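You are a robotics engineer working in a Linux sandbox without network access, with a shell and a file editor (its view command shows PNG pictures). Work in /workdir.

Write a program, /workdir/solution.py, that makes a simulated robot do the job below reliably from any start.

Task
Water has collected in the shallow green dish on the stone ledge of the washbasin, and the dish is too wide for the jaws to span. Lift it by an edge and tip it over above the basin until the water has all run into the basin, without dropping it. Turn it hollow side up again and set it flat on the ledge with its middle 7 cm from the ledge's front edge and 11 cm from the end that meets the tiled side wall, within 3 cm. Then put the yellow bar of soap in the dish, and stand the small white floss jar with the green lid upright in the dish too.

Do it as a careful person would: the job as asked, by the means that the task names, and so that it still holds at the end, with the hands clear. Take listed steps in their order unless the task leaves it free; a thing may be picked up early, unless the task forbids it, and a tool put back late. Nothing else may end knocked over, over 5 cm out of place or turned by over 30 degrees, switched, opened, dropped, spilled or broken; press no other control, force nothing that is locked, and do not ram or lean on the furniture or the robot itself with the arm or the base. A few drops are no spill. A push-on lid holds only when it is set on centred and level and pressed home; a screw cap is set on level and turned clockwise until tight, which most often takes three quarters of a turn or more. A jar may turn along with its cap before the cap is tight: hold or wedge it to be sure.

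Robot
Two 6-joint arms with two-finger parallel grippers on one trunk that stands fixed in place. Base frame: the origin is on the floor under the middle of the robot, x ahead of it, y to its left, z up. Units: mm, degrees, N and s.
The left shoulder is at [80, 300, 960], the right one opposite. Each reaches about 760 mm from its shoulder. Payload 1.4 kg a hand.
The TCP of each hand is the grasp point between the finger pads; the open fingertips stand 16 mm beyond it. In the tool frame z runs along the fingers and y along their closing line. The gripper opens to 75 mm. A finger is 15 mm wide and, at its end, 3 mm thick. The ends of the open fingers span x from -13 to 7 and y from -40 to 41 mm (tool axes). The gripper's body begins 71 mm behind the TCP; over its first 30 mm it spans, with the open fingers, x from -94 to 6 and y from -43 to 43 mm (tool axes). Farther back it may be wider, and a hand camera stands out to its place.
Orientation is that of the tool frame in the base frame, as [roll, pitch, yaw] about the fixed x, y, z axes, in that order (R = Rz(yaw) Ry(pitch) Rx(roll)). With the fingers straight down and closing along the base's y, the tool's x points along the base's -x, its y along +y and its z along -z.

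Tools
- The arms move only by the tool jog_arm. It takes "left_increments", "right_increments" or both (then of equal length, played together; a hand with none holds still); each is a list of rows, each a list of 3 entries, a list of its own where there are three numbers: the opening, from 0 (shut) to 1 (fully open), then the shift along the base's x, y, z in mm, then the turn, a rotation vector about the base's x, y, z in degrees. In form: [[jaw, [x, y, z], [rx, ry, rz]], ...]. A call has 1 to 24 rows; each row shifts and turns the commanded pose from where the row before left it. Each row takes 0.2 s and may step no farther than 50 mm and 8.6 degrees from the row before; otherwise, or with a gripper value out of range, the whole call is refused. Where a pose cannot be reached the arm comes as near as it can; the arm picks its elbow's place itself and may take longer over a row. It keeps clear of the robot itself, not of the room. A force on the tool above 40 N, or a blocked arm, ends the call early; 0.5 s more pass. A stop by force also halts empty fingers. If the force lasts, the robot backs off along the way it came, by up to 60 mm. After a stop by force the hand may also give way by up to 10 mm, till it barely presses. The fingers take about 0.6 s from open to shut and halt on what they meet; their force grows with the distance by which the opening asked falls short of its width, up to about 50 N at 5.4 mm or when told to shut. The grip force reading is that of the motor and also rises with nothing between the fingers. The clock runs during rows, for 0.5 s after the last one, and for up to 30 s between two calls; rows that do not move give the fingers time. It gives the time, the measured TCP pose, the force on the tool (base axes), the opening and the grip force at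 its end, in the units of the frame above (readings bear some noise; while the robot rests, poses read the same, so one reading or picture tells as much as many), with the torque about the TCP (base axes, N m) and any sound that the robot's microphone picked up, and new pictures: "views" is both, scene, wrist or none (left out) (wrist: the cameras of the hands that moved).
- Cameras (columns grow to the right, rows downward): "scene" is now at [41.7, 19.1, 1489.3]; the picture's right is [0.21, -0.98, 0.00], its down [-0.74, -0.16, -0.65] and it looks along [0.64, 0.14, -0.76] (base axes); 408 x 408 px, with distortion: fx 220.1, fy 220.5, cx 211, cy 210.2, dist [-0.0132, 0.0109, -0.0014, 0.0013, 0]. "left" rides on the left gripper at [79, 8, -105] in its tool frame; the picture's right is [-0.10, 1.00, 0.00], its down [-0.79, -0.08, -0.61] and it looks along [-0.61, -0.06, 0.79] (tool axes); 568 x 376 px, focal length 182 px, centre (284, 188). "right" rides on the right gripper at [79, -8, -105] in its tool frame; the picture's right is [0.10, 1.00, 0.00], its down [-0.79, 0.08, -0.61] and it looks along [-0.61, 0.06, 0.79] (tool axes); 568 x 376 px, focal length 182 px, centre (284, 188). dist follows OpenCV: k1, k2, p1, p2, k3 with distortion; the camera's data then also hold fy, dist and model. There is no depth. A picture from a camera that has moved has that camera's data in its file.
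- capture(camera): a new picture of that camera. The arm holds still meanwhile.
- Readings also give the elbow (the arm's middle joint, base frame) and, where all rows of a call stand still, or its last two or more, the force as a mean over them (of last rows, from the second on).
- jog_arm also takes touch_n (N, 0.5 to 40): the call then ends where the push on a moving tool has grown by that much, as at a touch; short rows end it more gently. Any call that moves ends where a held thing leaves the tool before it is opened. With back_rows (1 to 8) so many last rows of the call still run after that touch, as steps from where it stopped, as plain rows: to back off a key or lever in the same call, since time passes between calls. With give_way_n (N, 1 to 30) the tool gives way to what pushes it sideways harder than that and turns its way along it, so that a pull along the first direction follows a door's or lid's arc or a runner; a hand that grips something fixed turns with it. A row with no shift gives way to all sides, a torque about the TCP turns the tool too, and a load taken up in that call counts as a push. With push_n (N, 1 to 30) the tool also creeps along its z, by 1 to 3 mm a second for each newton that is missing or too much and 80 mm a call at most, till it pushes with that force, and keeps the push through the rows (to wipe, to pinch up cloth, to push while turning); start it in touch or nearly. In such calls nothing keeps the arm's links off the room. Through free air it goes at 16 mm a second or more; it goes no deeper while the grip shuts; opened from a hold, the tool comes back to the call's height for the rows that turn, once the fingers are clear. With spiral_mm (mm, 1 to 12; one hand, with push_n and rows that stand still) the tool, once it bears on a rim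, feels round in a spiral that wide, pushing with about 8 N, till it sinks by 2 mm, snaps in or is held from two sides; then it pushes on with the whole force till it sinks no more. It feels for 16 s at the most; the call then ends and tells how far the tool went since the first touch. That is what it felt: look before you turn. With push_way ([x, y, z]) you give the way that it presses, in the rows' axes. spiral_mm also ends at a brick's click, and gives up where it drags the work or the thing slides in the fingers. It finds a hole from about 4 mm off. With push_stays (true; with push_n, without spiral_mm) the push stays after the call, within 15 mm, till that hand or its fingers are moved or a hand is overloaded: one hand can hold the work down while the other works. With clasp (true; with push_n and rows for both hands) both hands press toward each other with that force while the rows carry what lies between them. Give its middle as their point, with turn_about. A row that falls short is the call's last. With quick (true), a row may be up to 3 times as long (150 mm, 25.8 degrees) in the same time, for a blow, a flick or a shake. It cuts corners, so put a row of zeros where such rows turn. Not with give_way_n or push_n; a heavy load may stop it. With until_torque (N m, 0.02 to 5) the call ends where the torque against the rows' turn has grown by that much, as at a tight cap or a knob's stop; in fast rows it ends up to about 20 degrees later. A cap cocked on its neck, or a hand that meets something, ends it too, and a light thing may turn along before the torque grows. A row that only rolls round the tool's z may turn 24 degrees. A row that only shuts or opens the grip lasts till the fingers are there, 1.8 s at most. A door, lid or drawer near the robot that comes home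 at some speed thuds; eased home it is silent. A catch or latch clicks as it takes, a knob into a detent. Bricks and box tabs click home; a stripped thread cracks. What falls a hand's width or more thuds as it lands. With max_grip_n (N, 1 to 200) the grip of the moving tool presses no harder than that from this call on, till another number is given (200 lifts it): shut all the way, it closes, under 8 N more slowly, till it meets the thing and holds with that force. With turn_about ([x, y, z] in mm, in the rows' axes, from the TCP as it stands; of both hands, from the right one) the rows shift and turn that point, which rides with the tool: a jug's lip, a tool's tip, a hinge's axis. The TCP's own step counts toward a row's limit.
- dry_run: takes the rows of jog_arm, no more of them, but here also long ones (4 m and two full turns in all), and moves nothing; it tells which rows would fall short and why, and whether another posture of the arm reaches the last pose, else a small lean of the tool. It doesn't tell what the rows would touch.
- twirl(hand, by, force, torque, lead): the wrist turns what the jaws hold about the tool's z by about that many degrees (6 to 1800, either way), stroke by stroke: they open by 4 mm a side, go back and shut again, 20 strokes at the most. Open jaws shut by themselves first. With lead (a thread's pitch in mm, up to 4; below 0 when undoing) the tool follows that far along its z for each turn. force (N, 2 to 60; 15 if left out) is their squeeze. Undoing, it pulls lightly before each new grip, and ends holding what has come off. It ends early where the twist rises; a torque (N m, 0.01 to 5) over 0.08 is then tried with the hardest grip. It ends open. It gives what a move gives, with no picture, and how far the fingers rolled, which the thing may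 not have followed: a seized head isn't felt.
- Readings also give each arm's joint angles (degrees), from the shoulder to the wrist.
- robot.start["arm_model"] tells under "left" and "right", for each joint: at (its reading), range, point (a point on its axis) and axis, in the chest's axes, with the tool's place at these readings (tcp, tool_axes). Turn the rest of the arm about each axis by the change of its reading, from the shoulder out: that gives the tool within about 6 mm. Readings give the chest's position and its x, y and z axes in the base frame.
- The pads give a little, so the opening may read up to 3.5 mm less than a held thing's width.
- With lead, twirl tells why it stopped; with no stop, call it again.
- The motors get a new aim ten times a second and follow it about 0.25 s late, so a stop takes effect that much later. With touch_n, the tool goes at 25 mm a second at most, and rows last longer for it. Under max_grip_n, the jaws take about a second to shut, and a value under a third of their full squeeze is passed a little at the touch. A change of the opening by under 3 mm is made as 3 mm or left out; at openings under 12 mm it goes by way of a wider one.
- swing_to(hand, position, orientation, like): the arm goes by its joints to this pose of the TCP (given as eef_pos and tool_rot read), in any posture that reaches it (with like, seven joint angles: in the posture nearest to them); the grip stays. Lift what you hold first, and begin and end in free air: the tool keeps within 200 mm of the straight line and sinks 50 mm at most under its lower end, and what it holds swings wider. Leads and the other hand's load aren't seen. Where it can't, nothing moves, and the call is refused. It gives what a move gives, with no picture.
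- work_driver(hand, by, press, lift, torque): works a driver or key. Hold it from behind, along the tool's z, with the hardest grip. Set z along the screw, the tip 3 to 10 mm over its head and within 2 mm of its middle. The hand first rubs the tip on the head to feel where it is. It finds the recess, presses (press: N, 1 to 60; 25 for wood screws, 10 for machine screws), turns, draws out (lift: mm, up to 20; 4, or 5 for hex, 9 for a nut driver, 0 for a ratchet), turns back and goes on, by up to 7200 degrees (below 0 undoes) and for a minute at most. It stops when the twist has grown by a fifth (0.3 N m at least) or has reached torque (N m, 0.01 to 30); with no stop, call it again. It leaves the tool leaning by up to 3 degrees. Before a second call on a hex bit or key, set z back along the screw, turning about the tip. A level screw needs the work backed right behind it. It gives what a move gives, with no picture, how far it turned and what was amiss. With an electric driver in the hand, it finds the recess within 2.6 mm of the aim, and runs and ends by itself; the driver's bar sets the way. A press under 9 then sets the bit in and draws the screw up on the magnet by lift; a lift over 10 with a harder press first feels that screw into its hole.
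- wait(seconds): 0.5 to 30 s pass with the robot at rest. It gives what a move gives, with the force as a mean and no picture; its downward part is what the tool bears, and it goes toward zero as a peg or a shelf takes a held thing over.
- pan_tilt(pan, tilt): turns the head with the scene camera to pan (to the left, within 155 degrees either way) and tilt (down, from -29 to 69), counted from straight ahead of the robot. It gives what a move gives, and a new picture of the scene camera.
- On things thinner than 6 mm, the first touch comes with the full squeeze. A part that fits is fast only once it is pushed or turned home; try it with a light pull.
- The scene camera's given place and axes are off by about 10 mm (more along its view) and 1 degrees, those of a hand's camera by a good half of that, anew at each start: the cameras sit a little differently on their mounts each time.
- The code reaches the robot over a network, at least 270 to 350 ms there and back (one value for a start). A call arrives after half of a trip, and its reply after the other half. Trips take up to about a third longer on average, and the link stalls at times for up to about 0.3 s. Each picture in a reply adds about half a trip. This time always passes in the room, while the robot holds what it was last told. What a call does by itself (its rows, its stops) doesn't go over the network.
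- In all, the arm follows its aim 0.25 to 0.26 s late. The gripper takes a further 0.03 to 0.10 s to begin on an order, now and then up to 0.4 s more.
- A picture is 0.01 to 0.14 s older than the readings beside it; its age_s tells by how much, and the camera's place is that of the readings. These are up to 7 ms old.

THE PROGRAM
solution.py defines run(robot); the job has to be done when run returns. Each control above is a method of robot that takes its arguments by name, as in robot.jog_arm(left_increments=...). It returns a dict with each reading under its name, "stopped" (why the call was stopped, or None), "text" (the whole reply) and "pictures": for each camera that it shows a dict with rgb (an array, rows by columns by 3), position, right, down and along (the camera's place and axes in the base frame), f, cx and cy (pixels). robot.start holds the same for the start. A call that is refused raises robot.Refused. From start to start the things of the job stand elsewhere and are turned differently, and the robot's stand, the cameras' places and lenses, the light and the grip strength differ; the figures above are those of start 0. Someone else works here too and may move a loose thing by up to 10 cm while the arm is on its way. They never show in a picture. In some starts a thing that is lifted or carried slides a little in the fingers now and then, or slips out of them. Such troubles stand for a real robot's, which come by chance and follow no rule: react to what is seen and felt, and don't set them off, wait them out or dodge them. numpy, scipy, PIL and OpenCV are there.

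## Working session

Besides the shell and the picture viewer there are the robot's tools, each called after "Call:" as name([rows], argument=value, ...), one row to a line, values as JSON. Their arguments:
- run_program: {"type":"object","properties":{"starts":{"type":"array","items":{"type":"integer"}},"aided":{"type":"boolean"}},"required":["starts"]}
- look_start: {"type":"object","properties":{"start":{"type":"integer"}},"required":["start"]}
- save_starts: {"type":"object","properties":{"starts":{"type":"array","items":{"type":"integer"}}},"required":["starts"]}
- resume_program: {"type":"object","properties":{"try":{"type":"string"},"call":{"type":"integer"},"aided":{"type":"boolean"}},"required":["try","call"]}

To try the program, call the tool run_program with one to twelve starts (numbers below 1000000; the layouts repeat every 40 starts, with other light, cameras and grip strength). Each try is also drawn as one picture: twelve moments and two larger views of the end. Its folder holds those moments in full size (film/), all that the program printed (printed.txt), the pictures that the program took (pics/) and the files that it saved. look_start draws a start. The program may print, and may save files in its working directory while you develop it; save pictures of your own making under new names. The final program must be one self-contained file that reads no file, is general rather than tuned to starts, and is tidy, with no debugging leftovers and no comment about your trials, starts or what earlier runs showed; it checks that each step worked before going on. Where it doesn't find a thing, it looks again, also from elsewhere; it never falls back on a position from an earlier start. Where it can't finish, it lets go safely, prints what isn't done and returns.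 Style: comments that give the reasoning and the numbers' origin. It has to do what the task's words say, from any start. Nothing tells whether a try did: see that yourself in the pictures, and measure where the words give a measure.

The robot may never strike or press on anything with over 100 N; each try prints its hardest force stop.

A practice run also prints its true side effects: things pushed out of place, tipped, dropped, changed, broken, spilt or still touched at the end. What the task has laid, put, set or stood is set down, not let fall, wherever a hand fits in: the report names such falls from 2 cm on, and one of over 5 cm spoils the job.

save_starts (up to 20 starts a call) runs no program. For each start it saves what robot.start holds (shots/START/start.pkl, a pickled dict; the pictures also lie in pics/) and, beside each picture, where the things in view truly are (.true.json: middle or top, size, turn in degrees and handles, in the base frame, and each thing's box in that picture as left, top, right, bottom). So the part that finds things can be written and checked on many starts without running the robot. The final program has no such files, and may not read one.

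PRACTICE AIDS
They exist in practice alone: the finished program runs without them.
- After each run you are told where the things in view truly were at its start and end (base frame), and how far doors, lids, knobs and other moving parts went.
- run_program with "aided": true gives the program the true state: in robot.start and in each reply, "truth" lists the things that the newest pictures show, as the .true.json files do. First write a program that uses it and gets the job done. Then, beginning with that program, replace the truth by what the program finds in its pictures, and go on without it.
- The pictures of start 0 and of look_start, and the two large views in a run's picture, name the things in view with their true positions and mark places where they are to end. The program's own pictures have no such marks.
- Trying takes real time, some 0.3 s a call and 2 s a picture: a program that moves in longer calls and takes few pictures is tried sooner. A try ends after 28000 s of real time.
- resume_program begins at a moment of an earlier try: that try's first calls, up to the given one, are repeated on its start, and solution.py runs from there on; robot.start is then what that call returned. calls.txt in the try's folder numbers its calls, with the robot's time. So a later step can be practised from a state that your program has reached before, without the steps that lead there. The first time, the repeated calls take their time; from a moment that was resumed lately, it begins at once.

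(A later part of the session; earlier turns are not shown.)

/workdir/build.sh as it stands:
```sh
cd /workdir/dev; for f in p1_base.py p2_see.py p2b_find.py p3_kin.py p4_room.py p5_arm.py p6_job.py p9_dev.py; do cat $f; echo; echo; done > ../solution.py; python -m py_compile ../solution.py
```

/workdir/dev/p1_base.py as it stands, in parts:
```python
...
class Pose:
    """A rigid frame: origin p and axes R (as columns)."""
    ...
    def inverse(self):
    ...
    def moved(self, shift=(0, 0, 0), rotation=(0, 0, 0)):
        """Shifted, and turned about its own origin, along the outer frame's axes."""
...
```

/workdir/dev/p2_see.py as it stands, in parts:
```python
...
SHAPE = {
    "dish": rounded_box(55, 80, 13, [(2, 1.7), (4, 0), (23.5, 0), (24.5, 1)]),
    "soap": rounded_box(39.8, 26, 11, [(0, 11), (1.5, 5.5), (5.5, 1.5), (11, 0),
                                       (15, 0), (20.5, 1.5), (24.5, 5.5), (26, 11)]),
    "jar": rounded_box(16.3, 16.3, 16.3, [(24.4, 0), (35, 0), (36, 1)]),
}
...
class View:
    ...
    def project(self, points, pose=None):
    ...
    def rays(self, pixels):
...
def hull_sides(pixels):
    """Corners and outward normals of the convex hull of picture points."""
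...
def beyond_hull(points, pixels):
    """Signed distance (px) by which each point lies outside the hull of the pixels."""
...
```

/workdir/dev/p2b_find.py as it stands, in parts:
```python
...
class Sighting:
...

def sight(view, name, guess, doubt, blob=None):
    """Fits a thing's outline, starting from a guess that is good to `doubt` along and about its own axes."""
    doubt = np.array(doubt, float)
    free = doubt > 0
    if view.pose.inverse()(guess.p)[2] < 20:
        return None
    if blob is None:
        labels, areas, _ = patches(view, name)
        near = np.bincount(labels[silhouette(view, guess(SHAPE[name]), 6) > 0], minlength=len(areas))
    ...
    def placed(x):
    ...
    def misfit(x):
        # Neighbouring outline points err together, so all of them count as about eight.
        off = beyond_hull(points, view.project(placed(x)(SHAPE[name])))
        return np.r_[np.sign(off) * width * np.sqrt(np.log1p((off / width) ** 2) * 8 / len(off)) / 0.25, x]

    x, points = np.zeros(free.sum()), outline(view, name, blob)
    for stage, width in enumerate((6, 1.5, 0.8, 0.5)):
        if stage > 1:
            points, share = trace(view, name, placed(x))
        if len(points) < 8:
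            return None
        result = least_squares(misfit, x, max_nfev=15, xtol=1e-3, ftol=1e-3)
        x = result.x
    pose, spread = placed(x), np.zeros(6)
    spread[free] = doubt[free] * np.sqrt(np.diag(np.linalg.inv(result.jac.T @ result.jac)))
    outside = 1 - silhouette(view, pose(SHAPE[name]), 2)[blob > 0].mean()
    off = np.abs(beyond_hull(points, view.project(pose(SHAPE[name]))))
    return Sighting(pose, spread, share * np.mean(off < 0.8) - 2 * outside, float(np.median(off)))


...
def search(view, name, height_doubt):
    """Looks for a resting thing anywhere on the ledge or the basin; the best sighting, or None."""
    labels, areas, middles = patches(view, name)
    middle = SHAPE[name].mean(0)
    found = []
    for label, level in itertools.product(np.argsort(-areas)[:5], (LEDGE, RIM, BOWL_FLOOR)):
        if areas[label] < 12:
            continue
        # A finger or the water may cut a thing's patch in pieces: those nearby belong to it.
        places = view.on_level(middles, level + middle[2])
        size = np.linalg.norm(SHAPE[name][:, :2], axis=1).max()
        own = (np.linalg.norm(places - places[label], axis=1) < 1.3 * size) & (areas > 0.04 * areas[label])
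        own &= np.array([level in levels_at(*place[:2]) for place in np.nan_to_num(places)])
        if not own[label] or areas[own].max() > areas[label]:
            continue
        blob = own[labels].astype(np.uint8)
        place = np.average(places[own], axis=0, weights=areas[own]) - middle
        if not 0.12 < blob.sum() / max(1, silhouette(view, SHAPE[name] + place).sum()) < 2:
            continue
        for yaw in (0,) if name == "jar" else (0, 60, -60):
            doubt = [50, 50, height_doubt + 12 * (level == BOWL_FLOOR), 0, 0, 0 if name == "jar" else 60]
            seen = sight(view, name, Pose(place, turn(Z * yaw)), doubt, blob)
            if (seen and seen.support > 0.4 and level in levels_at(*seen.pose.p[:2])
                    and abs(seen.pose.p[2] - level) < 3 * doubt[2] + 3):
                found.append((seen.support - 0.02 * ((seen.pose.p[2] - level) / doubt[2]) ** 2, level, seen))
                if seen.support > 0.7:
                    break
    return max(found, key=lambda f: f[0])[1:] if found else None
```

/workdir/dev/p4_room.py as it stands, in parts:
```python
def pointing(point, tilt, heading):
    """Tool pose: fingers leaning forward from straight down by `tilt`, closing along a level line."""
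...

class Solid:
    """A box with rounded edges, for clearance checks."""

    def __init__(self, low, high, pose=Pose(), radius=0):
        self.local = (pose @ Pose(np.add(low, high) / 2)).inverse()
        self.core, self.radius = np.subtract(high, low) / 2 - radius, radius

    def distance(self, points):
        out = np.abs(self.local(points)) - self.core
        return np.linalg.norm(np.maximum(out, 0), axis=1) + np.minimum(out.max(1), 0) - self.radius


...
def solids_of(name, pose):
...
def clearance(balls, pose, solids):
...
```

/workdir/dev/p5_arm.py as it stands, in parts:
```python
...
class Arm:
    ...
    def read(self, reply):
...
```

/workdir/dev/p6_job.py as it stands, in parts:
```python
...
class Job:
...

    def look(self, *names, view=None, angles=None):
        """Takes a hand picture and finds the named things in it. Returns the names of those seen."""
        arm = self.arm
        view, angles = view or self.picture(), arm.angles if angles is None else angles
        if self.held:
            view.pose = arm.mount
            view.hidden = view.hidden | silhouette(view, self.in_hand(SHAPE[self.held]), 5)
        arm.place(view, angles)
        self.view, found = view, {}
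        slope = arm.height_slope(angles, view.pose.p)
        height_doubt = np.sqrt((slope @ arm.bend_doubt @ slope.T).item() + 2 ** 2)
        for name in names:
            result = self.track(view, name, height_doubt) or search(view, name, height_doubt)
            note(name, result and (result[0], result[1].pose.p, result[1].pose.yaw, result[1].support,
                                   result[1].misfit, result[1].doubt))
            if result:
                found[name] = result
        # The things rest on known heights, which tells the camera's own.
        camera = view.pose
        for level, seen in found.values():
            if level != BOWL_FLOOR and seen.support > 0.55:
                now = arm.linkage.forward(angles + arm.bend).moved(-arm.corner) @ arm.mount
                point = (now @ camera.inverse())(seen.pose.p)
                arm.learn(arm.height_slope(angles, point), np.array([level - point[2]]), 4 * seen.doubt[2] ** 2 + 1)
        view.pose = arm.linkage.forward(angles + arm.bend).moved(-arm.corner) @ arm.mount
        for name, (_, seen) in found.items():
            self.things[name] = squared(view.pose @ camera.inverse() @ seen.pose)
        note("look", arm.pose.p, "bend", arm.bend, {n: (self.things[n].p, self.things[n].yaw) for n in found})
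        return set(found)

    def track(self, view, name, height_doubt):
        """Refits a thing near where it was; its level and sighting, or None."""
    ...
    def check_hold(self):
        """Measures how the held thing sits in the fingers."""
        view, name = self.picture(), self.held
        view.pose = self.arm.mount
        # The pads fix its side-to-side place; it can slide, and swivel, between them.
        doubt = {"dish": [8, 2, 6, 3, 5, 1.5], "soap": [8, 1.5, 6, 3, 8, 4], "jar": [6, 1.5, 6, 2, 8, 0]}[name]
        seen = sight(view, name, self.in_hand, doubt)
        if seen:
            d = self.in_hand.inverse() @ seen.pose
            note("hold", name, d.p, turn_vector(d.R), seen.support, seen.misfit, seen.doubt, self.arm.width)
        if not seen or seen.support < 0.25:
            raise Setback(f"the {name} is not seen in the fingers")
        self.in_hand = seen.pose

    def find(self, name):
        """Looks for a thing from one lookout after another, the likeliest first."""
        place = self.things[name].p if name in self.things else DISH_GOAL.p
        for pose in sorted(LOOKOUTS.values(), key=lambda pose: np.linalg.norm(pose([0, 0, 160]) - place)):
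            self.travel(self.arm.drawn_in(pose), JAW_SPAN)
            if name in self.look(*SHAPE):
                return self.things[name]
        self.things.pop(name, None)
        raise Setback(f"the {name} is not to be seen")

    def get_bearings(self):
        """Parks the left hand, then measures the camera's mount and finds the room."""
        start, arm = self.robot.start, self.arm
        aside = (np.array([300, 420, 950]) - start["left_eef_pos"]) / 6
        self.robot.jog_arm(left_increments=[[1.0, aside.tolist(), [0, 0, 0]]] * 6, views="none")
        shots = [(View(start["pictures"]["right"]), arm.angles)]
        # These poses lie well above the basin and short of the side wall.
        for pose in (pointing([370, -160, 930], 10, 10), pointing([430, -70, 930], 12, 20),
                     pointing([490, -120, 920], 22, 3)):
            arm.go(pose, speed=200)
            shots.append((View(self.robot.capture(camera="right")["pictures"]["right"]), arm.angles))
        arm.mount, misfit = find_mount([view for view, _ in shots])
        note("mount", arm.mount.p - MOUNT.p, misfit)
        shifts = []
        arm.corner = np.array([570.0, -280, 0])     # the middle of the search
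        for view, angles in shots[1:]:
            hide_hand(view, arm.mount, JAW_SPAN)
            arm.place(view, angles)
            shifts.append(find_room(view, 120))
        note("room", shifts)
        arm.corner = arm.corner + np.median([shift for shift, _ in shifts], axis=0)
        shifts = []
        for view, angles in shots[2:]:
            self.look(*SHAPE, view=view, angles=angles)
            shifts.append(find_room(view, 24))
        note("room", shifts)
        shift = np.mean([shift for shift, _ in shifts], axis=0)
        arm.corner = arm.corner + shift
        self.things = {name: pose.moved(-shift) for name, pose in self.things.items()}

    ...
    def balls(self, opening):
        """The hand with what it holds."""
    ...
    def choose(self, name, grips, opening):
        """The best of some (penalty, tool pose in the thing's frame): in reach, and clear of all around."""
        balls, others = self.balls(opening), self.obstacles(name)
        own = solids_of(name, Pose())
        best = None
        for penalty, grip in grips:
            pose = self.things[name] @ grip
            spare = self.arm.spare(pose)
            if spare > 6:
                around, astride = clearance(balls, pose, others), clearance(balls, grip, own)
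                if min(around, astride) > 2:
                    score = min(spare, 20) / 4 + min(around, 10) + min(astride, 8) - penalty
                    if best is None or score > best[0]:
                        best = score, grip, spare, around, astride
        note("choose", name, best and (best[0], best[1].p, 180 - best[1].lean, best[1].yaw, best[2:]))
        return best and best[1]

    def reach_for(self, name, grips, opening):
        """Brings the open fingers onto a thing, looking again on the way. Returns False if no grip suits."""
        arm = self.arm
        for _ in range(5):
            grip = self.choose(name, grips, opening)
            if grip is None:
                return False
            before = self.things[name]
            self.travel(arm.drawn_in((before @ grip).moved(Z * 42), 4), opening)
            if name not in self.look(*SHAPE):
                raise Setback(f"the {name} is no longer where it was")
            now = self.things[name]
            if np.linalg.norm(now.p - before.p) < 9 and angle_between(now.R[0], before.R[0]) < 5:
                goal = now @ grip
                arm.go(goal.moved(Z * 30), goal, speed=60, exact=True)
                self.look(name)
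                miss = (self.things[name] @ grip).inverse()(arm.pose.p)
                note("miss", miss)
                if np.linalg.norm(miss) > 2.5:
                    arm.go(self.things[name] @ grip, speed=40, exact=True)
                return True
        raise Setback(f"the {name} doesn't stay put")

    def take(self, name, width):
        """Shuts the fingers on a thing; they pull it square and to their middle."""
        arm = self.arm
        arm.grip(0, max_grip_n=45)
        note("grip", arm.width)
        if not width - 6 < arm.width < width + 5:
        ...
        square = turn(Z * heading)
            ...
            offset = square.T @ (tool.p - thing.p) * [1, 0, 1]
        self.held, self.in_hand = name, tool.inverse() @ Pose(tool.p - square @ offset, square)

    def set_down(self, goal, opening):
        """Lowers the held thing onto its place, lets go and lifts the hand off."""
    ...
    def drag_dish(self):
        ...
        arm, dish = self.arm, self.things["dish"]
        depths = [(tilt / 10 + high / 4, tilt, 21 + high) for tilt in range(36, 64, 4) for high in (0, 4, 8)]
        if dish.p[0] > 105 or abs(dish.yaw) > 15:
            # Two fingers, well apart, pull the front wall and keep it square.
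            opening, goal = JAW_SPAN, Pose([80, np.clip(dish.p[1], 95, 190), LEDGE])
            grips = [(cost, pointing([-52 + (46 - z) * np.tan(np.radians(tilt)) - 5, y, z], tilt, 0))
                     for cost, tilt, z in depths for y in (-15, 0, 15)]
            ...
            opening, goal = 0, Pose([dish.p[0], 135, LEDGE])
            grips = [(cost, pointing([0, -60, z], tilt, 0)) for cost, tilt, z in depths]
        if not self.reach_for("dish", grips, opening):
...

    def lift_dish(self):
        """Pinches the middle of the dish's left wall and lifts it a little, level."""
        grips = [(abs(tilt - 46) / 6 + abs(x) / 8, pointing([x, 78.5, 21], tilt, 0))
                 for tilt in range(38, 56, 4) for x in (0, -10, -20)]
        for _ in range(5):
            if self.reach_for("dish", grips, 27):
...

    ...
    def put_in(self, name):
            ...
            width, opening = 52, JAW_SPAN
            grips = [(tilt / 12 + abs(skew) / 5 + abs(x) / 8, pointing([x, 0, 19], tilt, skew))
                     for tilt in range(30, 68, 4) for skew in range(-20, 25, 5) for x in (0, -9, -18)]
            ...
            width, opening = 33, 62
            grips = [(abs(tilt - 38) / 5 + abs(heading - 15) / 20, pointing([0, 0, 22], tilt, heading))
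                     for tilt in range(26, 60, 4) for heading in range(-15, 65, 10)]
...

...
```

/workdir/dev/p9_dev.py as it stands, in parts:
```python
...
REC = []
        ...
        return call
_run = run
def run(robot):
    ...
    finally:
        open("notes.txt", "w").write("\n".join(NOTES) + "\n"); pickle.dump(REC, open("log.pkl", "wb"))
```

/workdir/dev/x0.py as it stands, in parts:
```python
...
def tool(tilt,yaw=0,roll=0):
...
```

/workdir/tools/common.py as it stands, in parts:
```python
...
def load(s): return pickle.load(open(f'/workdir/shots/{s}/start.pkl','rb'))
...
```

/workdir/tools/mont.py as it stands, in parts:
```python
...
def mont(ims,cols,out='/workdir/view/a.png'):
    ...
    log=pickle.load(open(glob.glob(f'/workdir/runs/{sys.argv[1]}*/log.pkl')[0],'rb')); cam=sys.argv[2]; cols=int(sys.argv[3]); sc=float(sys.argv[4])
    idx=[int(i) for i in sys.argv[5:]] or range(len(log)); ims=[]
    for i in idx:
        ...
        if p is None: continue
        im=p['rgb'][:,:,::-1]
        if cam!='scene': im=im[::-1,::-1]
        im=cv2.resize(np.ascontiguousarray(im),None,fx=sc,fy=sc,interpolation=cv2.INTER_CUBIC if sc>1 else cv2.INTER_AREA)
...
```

View /workdir/runs/006_start0/film.png

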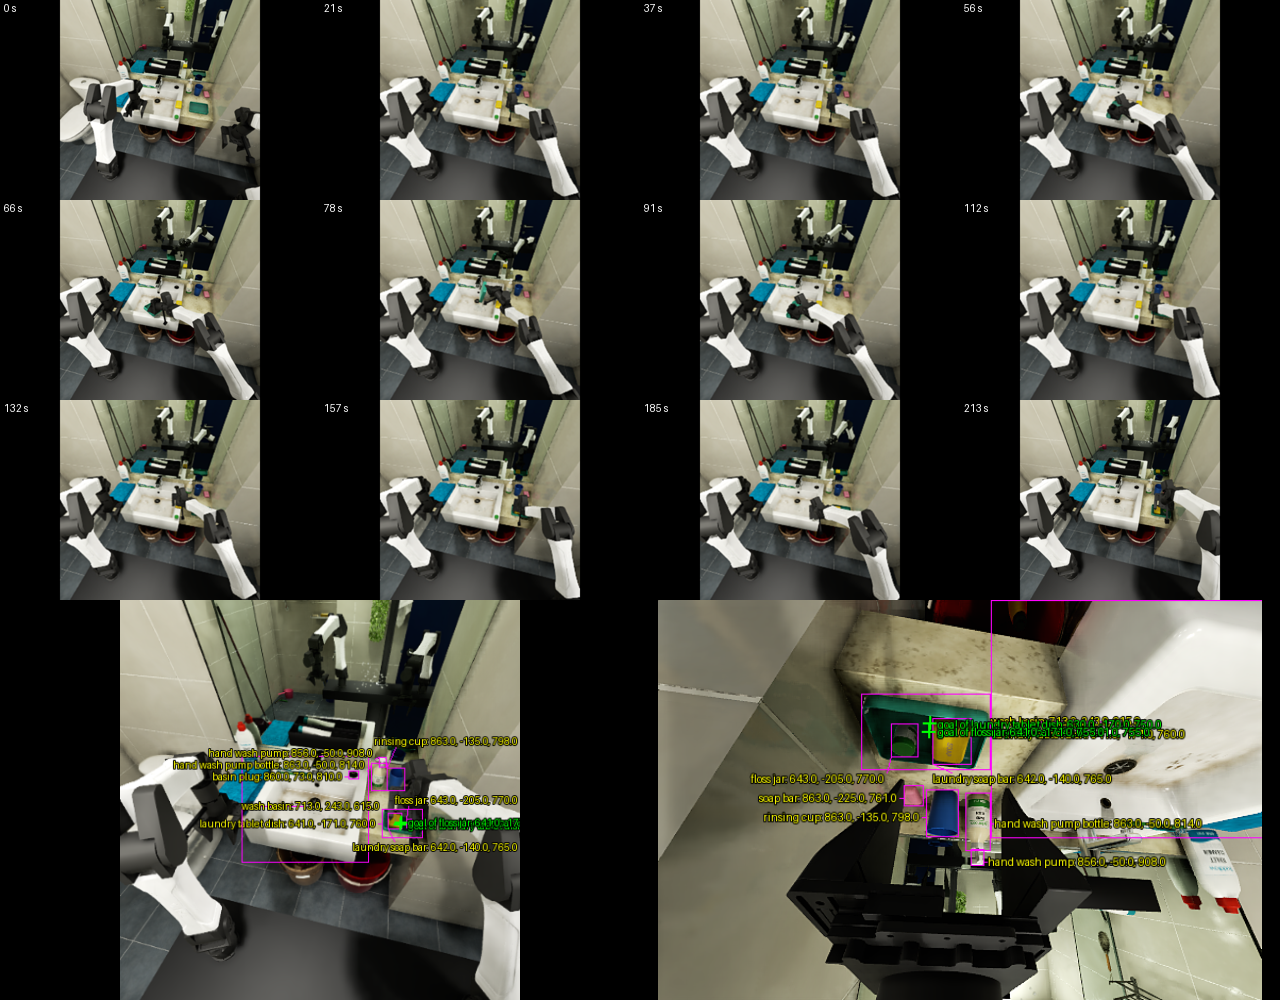

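```bash
cd /workdir/runs/006_start0; grep -v '^\[[0-9]*\] \(dish\|soap\|jar\) ' notes.txt | cut -c1-230; ls
```

```text
[7] mount [5.3 5.  0.4] 0.08
[7] room (([-9.  2.  0.] 0.64) ([-7.  3.  0.] 0.69) ([-7. -5.  0.] 0.65))
[7] look [-73.3 155.9 922.8] bend [ 0.  -0.2 -0.   0.5  0.5 -0.5] {dish: ([108.9 126.  748.8] -0.02), soap: ([ 69.1 304.  799. ] 0.32), jar: ([-70.4 306.2 797.5] 0.00)}
[7] look [-73.9 157.  922.4] bend [ 0.2 -0.2  0.1  0.4  0.4 -0.6] {dish: ([110.4 123.7 748.9] -0.24), soap: ([ 69.8 301.8 799.4] -0.66), jar: ([-71.3 303.5 799.7] 0.00)}
[7] room (([0. 1. 0.] 0.75) ([ 0. -6.  0.] 0.67))
[9] look [-29.9 150.9 904.9] bend [ 0.4 -0.1  0.   0.4  0.4 -0.5] {dish: ([109.8 128.3 748.7] 0.14), soap: ([ 67.5 305.4 800. ] -0.28), jar: ([-72.8 307.5 799.6] 0.01)}
[9] choose dish (16.05 [ 0.  78.5 21. ] 54.00 -0.00 (41.75 8.05 4.33))
[11] look [110.4 206.4 808.6] bend [ 0.2  1.1 -1.4  1.1  0.4 -0.6] {dish: ([110.9 131.7 744.6] 0.46), jar: ([168.2 221.4 752.4] -0.05)}
[17] look [110.2 213.7 766.1] bend [ 0.4  1.3 -1.8  1.1  0.4 -0.4] {}
[17] miss [-0.4  3.5 -0.3]
[22] grip 2.40
[24] hold dish [-3.  -1.3  2.3] [ 0.4 -2.6  0. ] 0.38 0.14 [0.7 0.6 2.8 0.1 3.1 0.8] 2.20
[28] look [ 78.3 204.5 865. ] bend [ 0.4  1.3 -1.7  1.2  0.4 -0.3] {}
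[29] hold dish [-1.   0.1  0.4] [ 0.2 -0.8 -0.3] 0.57 0.13 [0.4 0.5 3.  0.1 3.3 0.5] 2.40
[29] pour 85 22 [860. 830. 805. 805. 805. 805. 805. 805.]
[32] hold dish [-0.   0.4  1.2] [ 0.  -1.4  0.5] 0.54 0.15 [0.4 0.7 3.4 0.1 3.6 0.5] 2.40
[33] pour 85 22 [860. 830. 805. 805. 805. 805. 805. 805.]
[42] hold dish [ 0.6 -0.8  0.8] [-0.3 -0.3 -0.3] 0.54 0.22 [0.4 0.6 2.9 0.1 3.2 0.6] 2.20
[42] tipped 104.86
[45] hold dish [-0.6  0.7  0.5] [ 0.2 -0.9  0.2] 0.56 0.13 [0.3 0.5 3.  0.1 3.2 0.5] 2.20
[49] look [ 77.1 189.7 793.5] bend [ 0.4  1.3 -1.8  1.1  0.4 -0.4] {}
[50] hold dish [0.9 0.4 0.9] [-0.  -0.9  0.4] 0.58 0.14 [0.3 0.6 3.2 0.1 3.4 0.5] 2.20
[56] down [6.6 2.1 7.7]
[60] look [-28.1 152.2 907.8] bend [ 0.4  1.3 -2.1  1.1  0.4 -0.4] {dish: ([ 83.3 111.9 747.8] -0.65), soap: ([ 71.4 308.3 800.1] -0.24), jar: ([-68.8 309.8 799.9] 0.00)}
[62] look [-29.6 268.2 927.4] bend [ 0.4  1.3 -2.1  1.3  0.6 -0.4] {dish: ([ 82.5 114.1 746.8] -0.39), soap: ([ 69.1 311.3 800.1] 0.29), jar: ([-70.8 312.4 799.5] 0.00)}
[62] choose soap (10.82 [ 0.  0. 19.] 50.00 15.00 (23.87 6.90 6.08))
[64] look [ 72.1 312.6 865.2] bend [ 0.3  1.3 -2.1  1.3  0.5 -0.6] {soap: ([ 67.9 309.7 800. ] 0.10)}
[70] look [ 67.8 311.7 820.7] bend [ 0.4  1.2 -2.   1.3  0.5 -0.7] {soap: ([ 67.2 309.7 800. ] 0.24)}
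[70] miss [-2.   1.8 -0.2]
[76] grip 51.50
[78] hold soap [ 6.1 -0.  -0.2] [ 0.4  0.3 -1.9] 0.80 0.22 [0.5 0.8 0.1 0.5 0.3 1.7] 51.50
[80] look [ 74.7 145.8 815.5] bend [ 0.4  1.1 -2.   1.4  0.4 -0.6] {dish: ([ 82.7 111.7 747.7] -0.36)}
[81] hold soap [ 0.3  0.2 -0.3] [-0.8  0.   0.9] 0.75 0.19 [0.5 0.9 0.1 0.5 0.3 1.9] 51.50
[85] down [ 1.4 -0.6  1.3]
[89] look [-106.2  253.   937. ] bend [ 0.3  1.1 -2.1  1.2  0.7 -0.4] {dish: ([ 81.7 113.6 748.7] -0.32), soap: ([ 87.9 144.1 748.2] -0.81), jar: ([-69.5 312.4 799.9] -0.00)}
[89] choose jar (19.38 [ 0.  0. 22.] 38.00 15.00 (87.09 6.38 12.14))
[91] look [-68.3 312.2 862.2] bend [ 0.3  1.2 -1.9  1.2  0.7 -0.5] {dish: ([ 80.  113.  748.2] -0.55), soap: ([ 86.4 141.9 750.3] -0.10), jar: ([-70.1 311.1 800.4] -0.01)}
[97] look [-73.5 309.2 817.6] bend [ 0.4  1.2 -1.9  1.2  0.8 -0.5] {jar: ([-69.3 311.4 800.4] -0.01)}
[97] miss [ 6.6 -1.   0.9]
[102] grip 30.70
[104] hold jar [-0.2  0.1 -2.2] [0.7 5.1 0. ] 0.33 0.23 [5.5 1.4 1.  0.9 1.2 0. ] 30.70
[106] look [ 75.   82.3 815. ] bend [ 0.6  0.9 -1.6  1.2  0.7 -0.3] {dish: ([ 81.3 112.  747.2] -0.48)}
[107] hold jar [-1.8  0.1 -0.1] [0.7 1.  0. ] 0.33 0.18 [5.3 1.3 0.5 0.8 1.1 0. ] 30.70
[114] down [ 0.4  0.8 -0.1]
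[118] look [-28.2 149.6 907.2] bend [ 0.5  0.9 -1.5  1.   0.7 -0.3] {dish: ([ 81.  113.7 747.9] -0.53), soap: ([ 91.5 144.2 752.2] -1.91)}
calls.txt
film
film.png
log.pkl
notes.txt
pics
printed.txt
solution.py
```

```bash
cd /workdir/tools; python mont.py 006_start0 right 3 0.9 11 17 24 32 42 50 78 81 104
```

```text
(no output)
```

View /workdir/view/a.png

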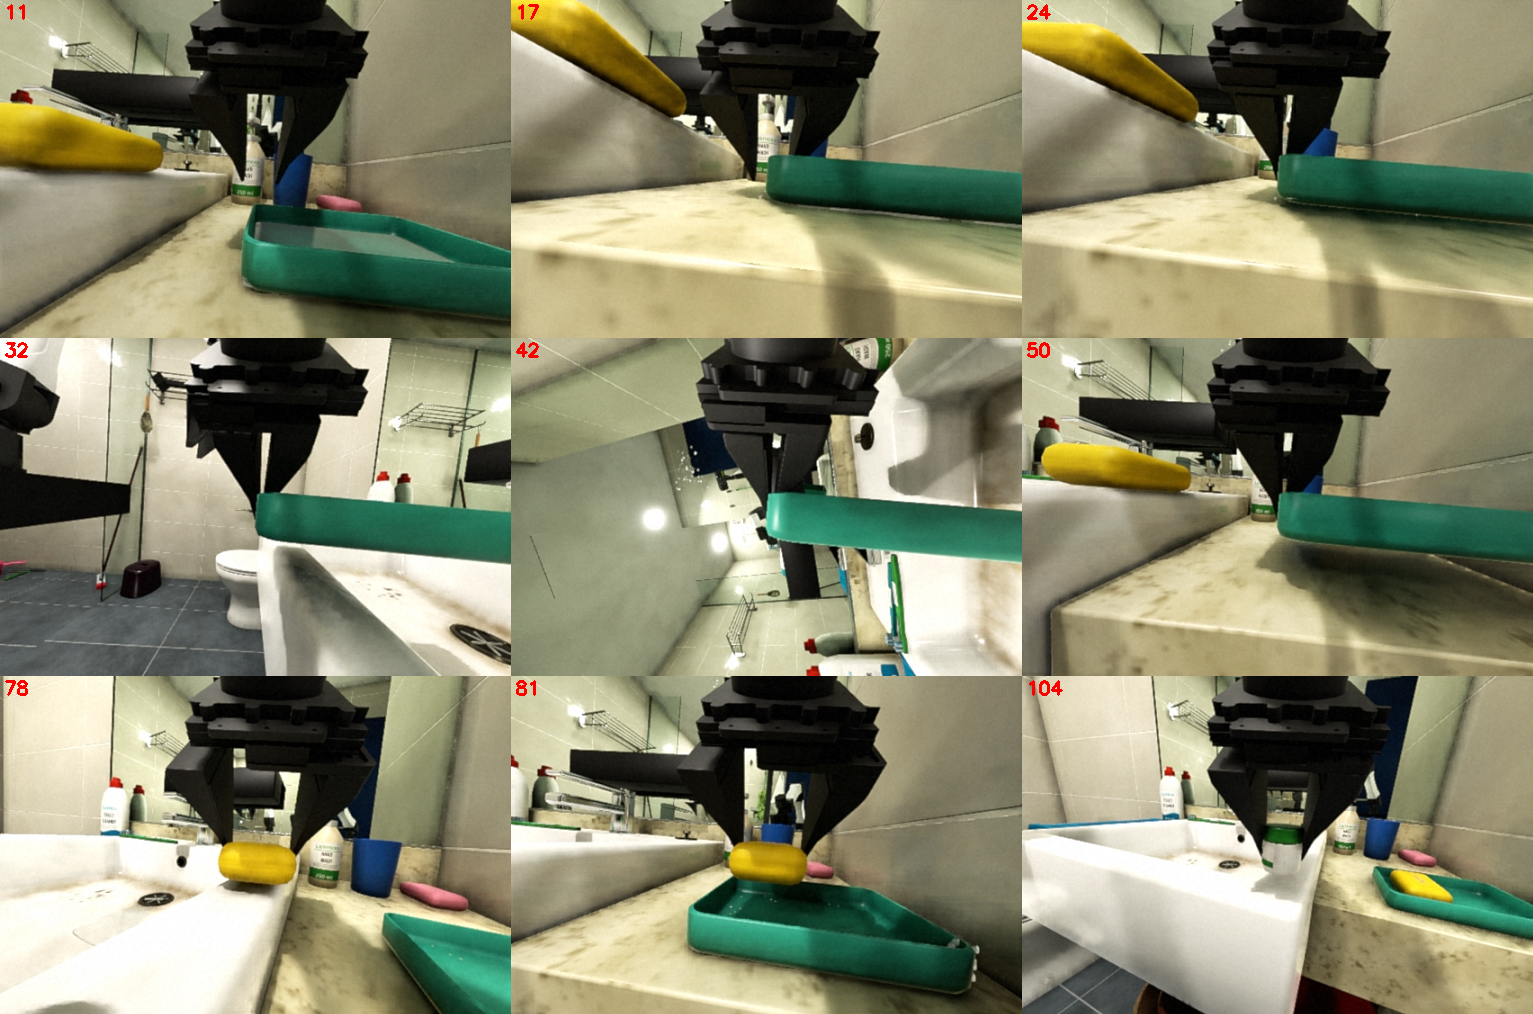

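```bash
cd /workdir; python - <<'E'
import re
s=open('dev/p2b_find.py').read()
s=s.replace('''        off = beyond_hull(points, view.project(placed(x)(SHAPE[name])))
        return np.r_[np.sign(off) * width * np.sqrt(np.log1p((off / width) ** 2) * 8 / len(off)) / 0.25, x]
''','''        off = beyond_hull(points, view.project(placed(x)(SHAPE[name])))
        return np.r_[softened(off, width) * np.sqrt(8 / len(off)) / 0.25, softened(x, 2.5)]
''')
s=s.replace('''def sight(''','''def softened(errors, width):
    """Errors whose squares grow only slowly beyond `width`, so that outliers don't rule a fit."""
    return np.sign(errors) * width * np.sqrt(np.log1p((errors / width) ** 2))


def sight(''')
s=s.replace("np.linalg.inv(result.jac.T @ result.jac)","np.linalg.inv(result.jac.T @ result.jac + 0.1 * np.eye(len(x)))")
s=s.replace('''        if not own[label] or areas[own].max() > areas[label]:
            continue
''','''        # At a grazing angle, things at the back can pass for small ones nearby.
        if not own[label] or areas[own].max() > areas[label] or view.rays(middles[label])[0, 2] > -0.2:
            continue
''')
open('dev/p2b_find.py','w').write(s)
s=open('dev/p6_job.py').read()
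s=s.replace('''        doubt = {"dish": [8, 2, 6, 3, 5, 1.5], "soap": [8, 1.5, 6, 3, 8, 4], "jar": [6, 1.5, 6, 2, 8, 0]}[name]
        seen = sight(view, name, self.in_hand, doubt)
        if seen:
            d = self.in_hand.inverse() @ seen.pose
''','''        doubt = {"dish": [2, 1, 1.5, 1, 0.8, 0.5], "soap": [3, 1, 1.5, 1, 2, 1], "jar": [1.5, 1, 1.5, 1, 2, 0]}[name]
        seen = sight(view, name, self.as_taken, doubt)
        if seen:
            d = self.as_taken.inverse() @ seen.pose
''')
s=s.replace('''        self.held, self.in_hand = name, tool.inverse() @ Pose(tool.p - square @ offset, square)
''','''        self.held, self.in_hand = name, tool.inverse() @ Pose(tool.p - square @ offset, square)
        self.as_taken = self.in_hand
''')
s=s.replace('''            result = self.track(view, name, height_doubt) or search(view, name, height_doubt)
''','''            result = self.track(view, name, height_doubt)
            if not result and (name == names[0] or anywhere):
                result = search(view, name, height_doubt)
''').replace("def look(self, *names, view=None, angles=None):","def look(self, *names, anywhere=False, view=None, angles=None):")
s=s.replace("if name in self.look(*SHAPE):","if name in self.look(*SHAPE, anywhere=True):").replace("self.look(*SHAPE, view=view","self.look(*SHAPE, anywhere=True, view=view")
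s=s.replace("if name not in self.look(*SHAPE):","if name not in self.look(name, *(set(SHAPE) - {name})):")
s=s.replace('''        grips = [(abs(tilt - 46) / 6 + abs(x) / 8, pointing([x, 78.5, 21], tilt, 0))
                 for tilt in range(38, 56, 4) for x in (0, -10, -20)]
''','''        grips = [(abs(tilt - 43) / 3 + abs(x) / 8, tip_at([x, 78.5, 6.5], tilt, 0))
                 for tilt in range(37, 50, 3) for x in (0, -10, -20)]
''')
s=s.replace('''        depths = [(tilt / 10 + high / 4, tilt, 21 + high) for tilt in range(36, 64, 4) for high in (0, 4, 8)]
''','''        depths = [(tilt / 10 + z, tilt, z) for tilt in range(36, 64, 4) for z in (11, 14)]
''').replace('''pointing([-52 + (46 - z) * np.tan(np.radians(tilt)) - 5, y, z], tilt, 0))''','''tip_at([-50 + (25 - z) * np.tan(np.radians(tilt)), y, z], tilt, 0))''').replace("pointing([0, -60, z], tilt, 0)","tip_at([0, -62, z], tilt, 0)")
s=s.replace("pointing([x, 0, 19], tilt, skew)","tip_at([x, 0, 5], tilt, skew)").replace("pointing([0, 0, 22], tilt, heading)","tip_at([0, 0, 7], tilt, heading)")
s=s.replace("score = min(spare, 20) / 4 + min(around, 10) + min(astride, 8) - penalty","score = min(spare, 20) / 4 + min(around, 12) / 2 + min(astride, 8) - penalty")
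s=s.replace('''            if spare > 6:
                around, astride = clearance(balls, pose, others), clearance(balls, grip, own)
                if min(around, astride) > 2:''','''            if spare > 6:
                around, astride = clearance(balls[~tips], pose, others), clearance(balls, grip, own)
                if min(around - 2, astride, clearance(balls[tips], pose, others)) > 2:''')
s=s.replace('''        own = solids_of(name, Pose())
''','''        own, tips = solids_of(name, Pose()), balls[:, 2] > -8
''')
open('dev/p6_job.py','w').write(s)
s=open('dev/p4_room.py').read()
s=s.replace('''class Solid''','''def tip_at(point, tilt, heading):
    """As `pointing`, but the point's height is that of the fingertips' lowest corner."""
    pose = pointing(point, tilt, heading)
    return pose.moved(-Z * (pose.R @ [6, 0, 15.3])[2])


class Solid''')
open('dev/p4_room.py','w').write(s)
s=open('dev/p9_dev.py').read()
s=s.replace('''_run = run''','''DRAW = []
_sight = sight
def sight(view, name, guess, doubt, blob=None):
    r = _sight(view, name, guess, doubt, blob)
    if r: DRAW.append((len(REC) - 1, name, hull_sides(view.project(r.pose(SHAPE[name])))[0], r.support, blob is None,
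                       (view.pose.p, view.pose.R), (guess.p, guess.R), doubt, (r.pose.p, r.pose.R)))
    return r
_run = run''').replace('''pickle.dump(REC, open("log.pkl", "wb"))''','''pickle.dump(REC, open("log.pkl", "wb")); pickle.dump(DRAW, open("draw.pkl", "wb"))''')
open('dev/p9_dev.py','w').write(s)
s=open('tools/mont.py').read()
s=s.replace('''        im=p['rgb'][:,:,::-1]
''','''        im=np.ascontiguousarray(p['rgb'][:,:,::-1])
        for d in draw:
            if d[0]==i and d[3]>0.2: cv2.polylines(im,[np.int32(np.clip(d[2],-2000,2000)*8)],True,(255,0,255) if d[4] else (0,0,255),1,cv2.LINE_AA,3)
''').replace('''    idx=[int''','''    f=glob.glob(f'/workdir/runs/{sys.argv[1]}*/draw.pkl'); draw=pickle.load(open(f[0],'rb')) if f and cam=='right' else []
    idx=[int''')
open('tools/mont.py','w').write(s)
E
sh build.sh; cat > tools/n.sh <<'E'
grep -v '^\[[0-9]*\] \(dish\|soap\|jar\) ' /workdir/runs/$1*/notes.txt | sed 's/bend \[[^]]*\] //' | cut -c1-${2:-170}
E
```

```text
(no output)
```

Call:
run_program(starts=[5,9,15,11])

```text
start 5: the program ran to its end; ended at 233 s after 128 calls; force stops 0; side effects: none; picture: runs/007_start5/film.png
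truly, at the start (base frame, mm): laundry tablet dish middle [749.0, -130.0, 760.0], turned 90.0 degrees; wash basin middle [713.0, 243.0, 615.0], turned 0.0 degrees; vanity ledge top [750.0, -140.0, 748.0], turned 0.0 degrees; laundry soap bar middle [630.0, 25.0, 813.0], turned 0.0 degrees; floss jar middle [483.0, 107.0, 818.0], turned 10.0 degrees; toothbrush middle [802.0, 365.0, 809.0], turned 92.0 degrees; basin tap lever middle [826.0, 243.0, 898.0], turned to -0.0 degrees (shut 0.0, open 28.0); toothbrush middle [822.0, 385.0, 809.0], turned 86.0 degrees; teal hand towel middle [698.0, 603.0, 766.0], its own corners [[543.0, 515.0, 747.0], [558.0, 515.0, 762.0], [561.0, 489.0, 754.0], [543.0, 521.0, 781.0]], 28% lying open
truly, at the end (base frame, mm): laundry tablet dish middle [637.0, -168.0, 760.0], turned 90.0 degrees; wash basin middle [713.0, 243.0, 615.0], turned 0.0 degrees; vanity ledge top [750.0, -140.0, 748.0], turned 0.0 degrees; laundry soap bar middle [638.0, -139.0, 765.0], turned -3.0 degrees; floss jar middle [632.0, -203.0, 770.0], turned -5.0 degrees; hand wash pump middle [881.0, -50.0, 908.0], slid to -0.0 (shut 0.0, open 13.0); rinsing cup middle [888.0, -135.0, 798.0], turned 0.0 degrees; hand wash pump bottle middle [888.0, -50.0, 814.0], turned -90.0 degrees; basin plug middle [860.0, 73.0, 810.0], turned 0.0 degrees; soap bar middle [888.0, -225.0, 761.0], turned 10.0 degrees
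truly, parts that move: basin tap lever turns from 0 (shut) to 28 (open) degrees: -0 at the start, -0 to -0 on the way, -0 at the end; hand wash pump slides from 0 (shut) to 13 (open) mm: -0 at the start, -0 to -0 on the way, -0 at the end

start 9: the program ran to its end; ended at 113 s after 60 calls; force stops 0; side effects: floss pot tipped; floss pot on the floor; picture: runs/007_start9/film.png
truly, at the start (base frame, mm): laundry tablet dish middle [607.0, -177.0, 760.0], turned 90.0 degrees; wash basin middle [713.0, 243.0, 615.0], turned 0.0 degrees; vanity ledge top [750.0, -140.0, 748.0], turned 0.0 degrees; laundry soap bar middle [721.0, 29.0, 813.0], turned -11.0 degrees; floss jar middle [542.0, 36.0, 818.0], turned -36.0 degrees; toothbrush middle [802.0, 365.0, 809.0], turned 92.0 degrees; basin tap lever middle [826.0, 243.0, 898.0], turned to -0.0 degrees (shut 0.0, open 28.0); teal hand towel middle [698.0, 603.0, 766.0], its own corners [[543.0, 515.0, 747.0], [558.0, 515.0, 762.0], [561.0, 489.0, 754.0], [543.0, 521.0, 781.0]], 28% lying open; toothbrush middle [822.0, 385.0, 809.0], turned 86.0 degrees
truly, at the end (base frame, mm): laundry tablet dish middle [636.0, -175.0, 760.0], turned 90.0 degrees; wash basin middle [713.0, 243.0, 615.0], turned 0.0 degrees; vanity ledge top [750.0, -140.0, 748.0], turned 0.0 degrees; laundry soap bar middle [721.0, 29.0, 813.0], turned -11.0 degrees; floss jar middle [553.0, -1453.0, 16.0], turned -3.0 degrees; hand wash pump middle [868.0, -50.0, 908.0], slid to -0.0 (shut 0.0, open 13.0); basin plug middle [860.0, 73.0, 810.0], turned 0.0 degrees; hand wash pump bottle middle [875.0, -50.0, 814.0], turned -90.0 degrees; rinsing cup middle [875.0, -135.0, 798.0], turned 0.0 degrees; basin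 tap lever middle [826.0, 243.0, 898.0], turned to -0.0 degrees (shut 0.0, open 28.0); soap bar middle [875.0, -225.0, 761.0], turned 10.0 degrees
truly, parts that move: basin tap lever turns from 0 (shut) to 28 (open) degrees: -0 at the start, -0 to -0 on the way, -0 at the end; hand wash pump slides from 0 (shut) to 13 (open) mm: -0 at the start, -0 to -0 on the way, -0 at the end
Traceback (most recent call last):
  File "solution.py", line 1148, in run
    try: _run(Recorder(robot))
         ~~~~^^^^^^^^^^^^^^^^^
  File "solution.py", line 1110, in run
    job.put_in("soap")
    ~~~~~~~~~~^^^^^^^^
  File "solution.py", line 1078, in put_in
    raise Setback(f"the {name} can't be reached")
<run_path>.Setback: the soap can't be reached

start 15: the program ran to its end; ended at 217 s after 128 calls; force stops 0; side effects: none; picture: runs/007_start15/film.png
truly, at the start (base frame, mm): laundry tablet dish middle [656.0, -31.0, 760.0], turned 90.0 degrees; wash basin middle [713.0, 293.0, 615.0], turned 0.0 degrees; vanity ledge top [750.0, -90.0, 748.0], turned 0.0 degrees; laundry soap bar middle [630.0, 75.0, 813.0], turned 0.0 degrees; floss jar middle [500.0, 84.0, 818.0], turned -16.0 degrees; basin tap lever middle [826.0, 293.0, 898.0], turned to -0.0 degrees (shut 0.0, open 28.0); toothbrush middle [802.0, 415.0, 809.0], turned 92.0 degrees
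truly, at the end (base frame, mm): laundry tablet dish middle [629.0, -118.0, 760.0], turned 91.0 degrees; wash basin middle [713.0, 293.0, 615.0], turned 0.0 degrees; vanity ledge top [750.0, -90.0, 748.0], turned 0.0 degrees; laundry soap bar middle [620.0, -93.0, 765.0], turned -3.0 degrees; floss jar middle [638.0, -153.0, 770.0], turned -30.0 degrees; hand wash pump middle [868.0, -13.0, 908.0], slid to -0.0 (shut 0.0, open 13.0); rinsing cup middle [875.0, -98.0, 798.0], turned 0.0 degrees; hand wash pump bottle middle [875.0, -13.0, 814.0], turned -90.0 degrees; soap bar middle [875.0, -188.0, 761.0], turned 10.0 degrees; basin plug middle [860.0, 123.0, 810.0], turned 0.0 degrees
truly, parts that move: basin tap lever turns from 0 (shut) to 28 (open) degrees: -0 at the start, -0 to -0 on the way, -0 at the end; hand wash pump slides from 0 (shut) to 13 (open) mm: -0 at the start, -0 to -0 on the way, -0 at the end

start 11: the program ran to its end; ended at 211 s after 121 calls; force stops 0; side effects: none; picture: runs/007_start11/film.png
truly, at the start (base frame, mm): laundry tablet dish middle [770.0, -139.0, 760.0], turned 90.0 degrees; wash basin middle [763.0, 243.0, 615.0], turned 0.0 degrees; vanity ledge top [800.0, -140.0, 748.0], turned 0.0 degrees; laundry soap bar middle [680.0, 25.0, 813.0], turned 0.0 degrees; floss jar middle [526.0, 22.0, 818.0], turned -75.0 degrees
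truly, at the end (base frame, mm): laundry tablet dish middle [690.0, -169.0, 760.0], turned 90.0 degrees; wash basin middle [763.0, 243.0, 615.0], turned 0.0 degrees; vanity ledge top [800.0, -140.0, 748.0], turned 0.0 degrees; laundry soap bar middle [686.0, -141.0, 765.0], turned -3.0 degrees; floss jar middle [692.0, -204.0, 770.0], turned -90.0 degrees; hand wash pump middle [931.0, -50.0, 908.0], slid to -0.0 (shut 0.0, open 13.0); rinsing cup middle [938.0, -135.0, 798.0], turned 0.0 degrees; hand wash pump bottle middle [938.0, -50.0, 814.0], turned -90.0 degrees; soap bar middle [938.0, -225.0, 761.0], turned 10.0 degrees; basin plug middle [910.0, 73.0, 810.0], turned 0.0 degrees
truly, parts that move: hand wash pump slides from 0 (shut) to 13 (open) mm: -0 at the start, -0 to -0 on the way, -0 at the end; basin tap lever turns from 0 (shut) to 28 (open) degrees: -0 at the start, -0 to -0 on the way, -0 at the end
```

```bash
cd /workdir/tools; sh n.sh 007_start9 200 | head -32; python mont.py 007_start9 right 4 0.65 9 11 15 22 26 27 30 31
```

```text
[7] mount [ 5.9 -1.7 -6.2] 0.10
[7] room (([-3.  3.  0.] 0.67) ([-3.  4.  0.] 0.68) ([-2. -3.  0.] 0.67))
[7] look [-73.2 156.2 924.3] {dish: ([ 43.9 100.5 749.2] 0.39), soap: ([163.3 308.9 797.9] -11.24), jar: ([-16.1 317.2 796.7] 0.00)}
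[7] look [-73.8 157.  924.2] {dish: ([ 45.7  98.3 748.5] -0.03), jar: ([-17.2 314.2 799.2] 0.00)}
[7] room (([-1. -5.  0.] 0.68) ([ 0. -6.  0.] 0.67))
[9] look [-28.2 151.6 904.6] {dish: ([ 46.1 104.9 748.3] 0.06), soap: ([162.1 312.2 799.6] -11.78), jar: ([-18.8 318.9 800.2] 0.00)}
[9] choose dish (14.72 [ 0.  78.5 21.8] 43.00 -0.00 (71.66 25.26 3.72))
[11] look [ 44.9 188.  810.5] {dish: ([ 44.4 111.4 748.4] 0.60), soap: ([161.8 320.6 799.7] -13.63)}
[15] look [ 44.1 188.1 768.1] {dish: ([ 45.1 107.9 748.3] 0.73)}
[15] miss [1.4 1.8 1.4]
[18] grip 2.30
[20] hold dish [ 2.2 -0.1 -0.7] [ 0.4 -0.   0.1] 0.75 0.14 [0.7 0.3 0.3 0.2 0.2 0.3] 2.30
[27] look [ 38.5 184.8 877.2] {}
[28] hold dish [ 0.9 -0.1 -1. ] [ 0.7 -0.1  0.1] 0.75 0.14 [0.7 0.3 0.3 0.2 0.2 0.3] 2.30
[28] pour 85 21 [860. 830. 805. 805. 805. 805. 805.]
[31] hold dish [ 0.1 -0.1 -0.8] [ 0.7  0.1 -0. ] 0.61 0.15 [0.7 0.3 0.2 0.2 0.2 0.3] 2.30
[32] pour 85 21 [860. 830. 805. 805. 805. 805. 805.]
[41] hold dish [-0.4 -0.2  0. ] [0.3 0.2 0. ] 0.67 0.17 [0.8 0.3 0.3 0.2 0.2 0.3] 2.10
[41] tipped 99.39
[44] hold dish [ 0.1 -0.1 -0.5] [ 0.5  0.1 -0. ] 0.66 0.14 [0.7 0.3 0.2 0.2 0.2 0.3] 2.10
[47] look [ 71.6 189.6 802.7] {}
[48] hold dish [ 1.7  0.  -0.8] [ 0.6  0.1 -0. ] 0.77 0.15 [0.7 0.3 0.2 0.2 0.2 0.3] 2.10
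[54] down [3.3 1.3 0.6]
[58] look [-31.8 150.1 907.8] {dish: ([ 74.8 109.8 748. ] -0.02), soap: ([160.6 315.2 800.1] -11.61)}
[60] look [-28.2 271.8 928.5] {dish: ([ 75.1 110.1 747.1] 0.18), soap: ([159.3 316.3 799.8] -11.07)}
[60] choose soap None
Traceback (most recent call last):
  File "solution.py", line 1148, in run
    try: _run(Recorder(robot))
         ~~~~^^^^^^^^^^^^^^^^^
  File "solution.py", line 1110, in run
    job.put_in("soap")
```

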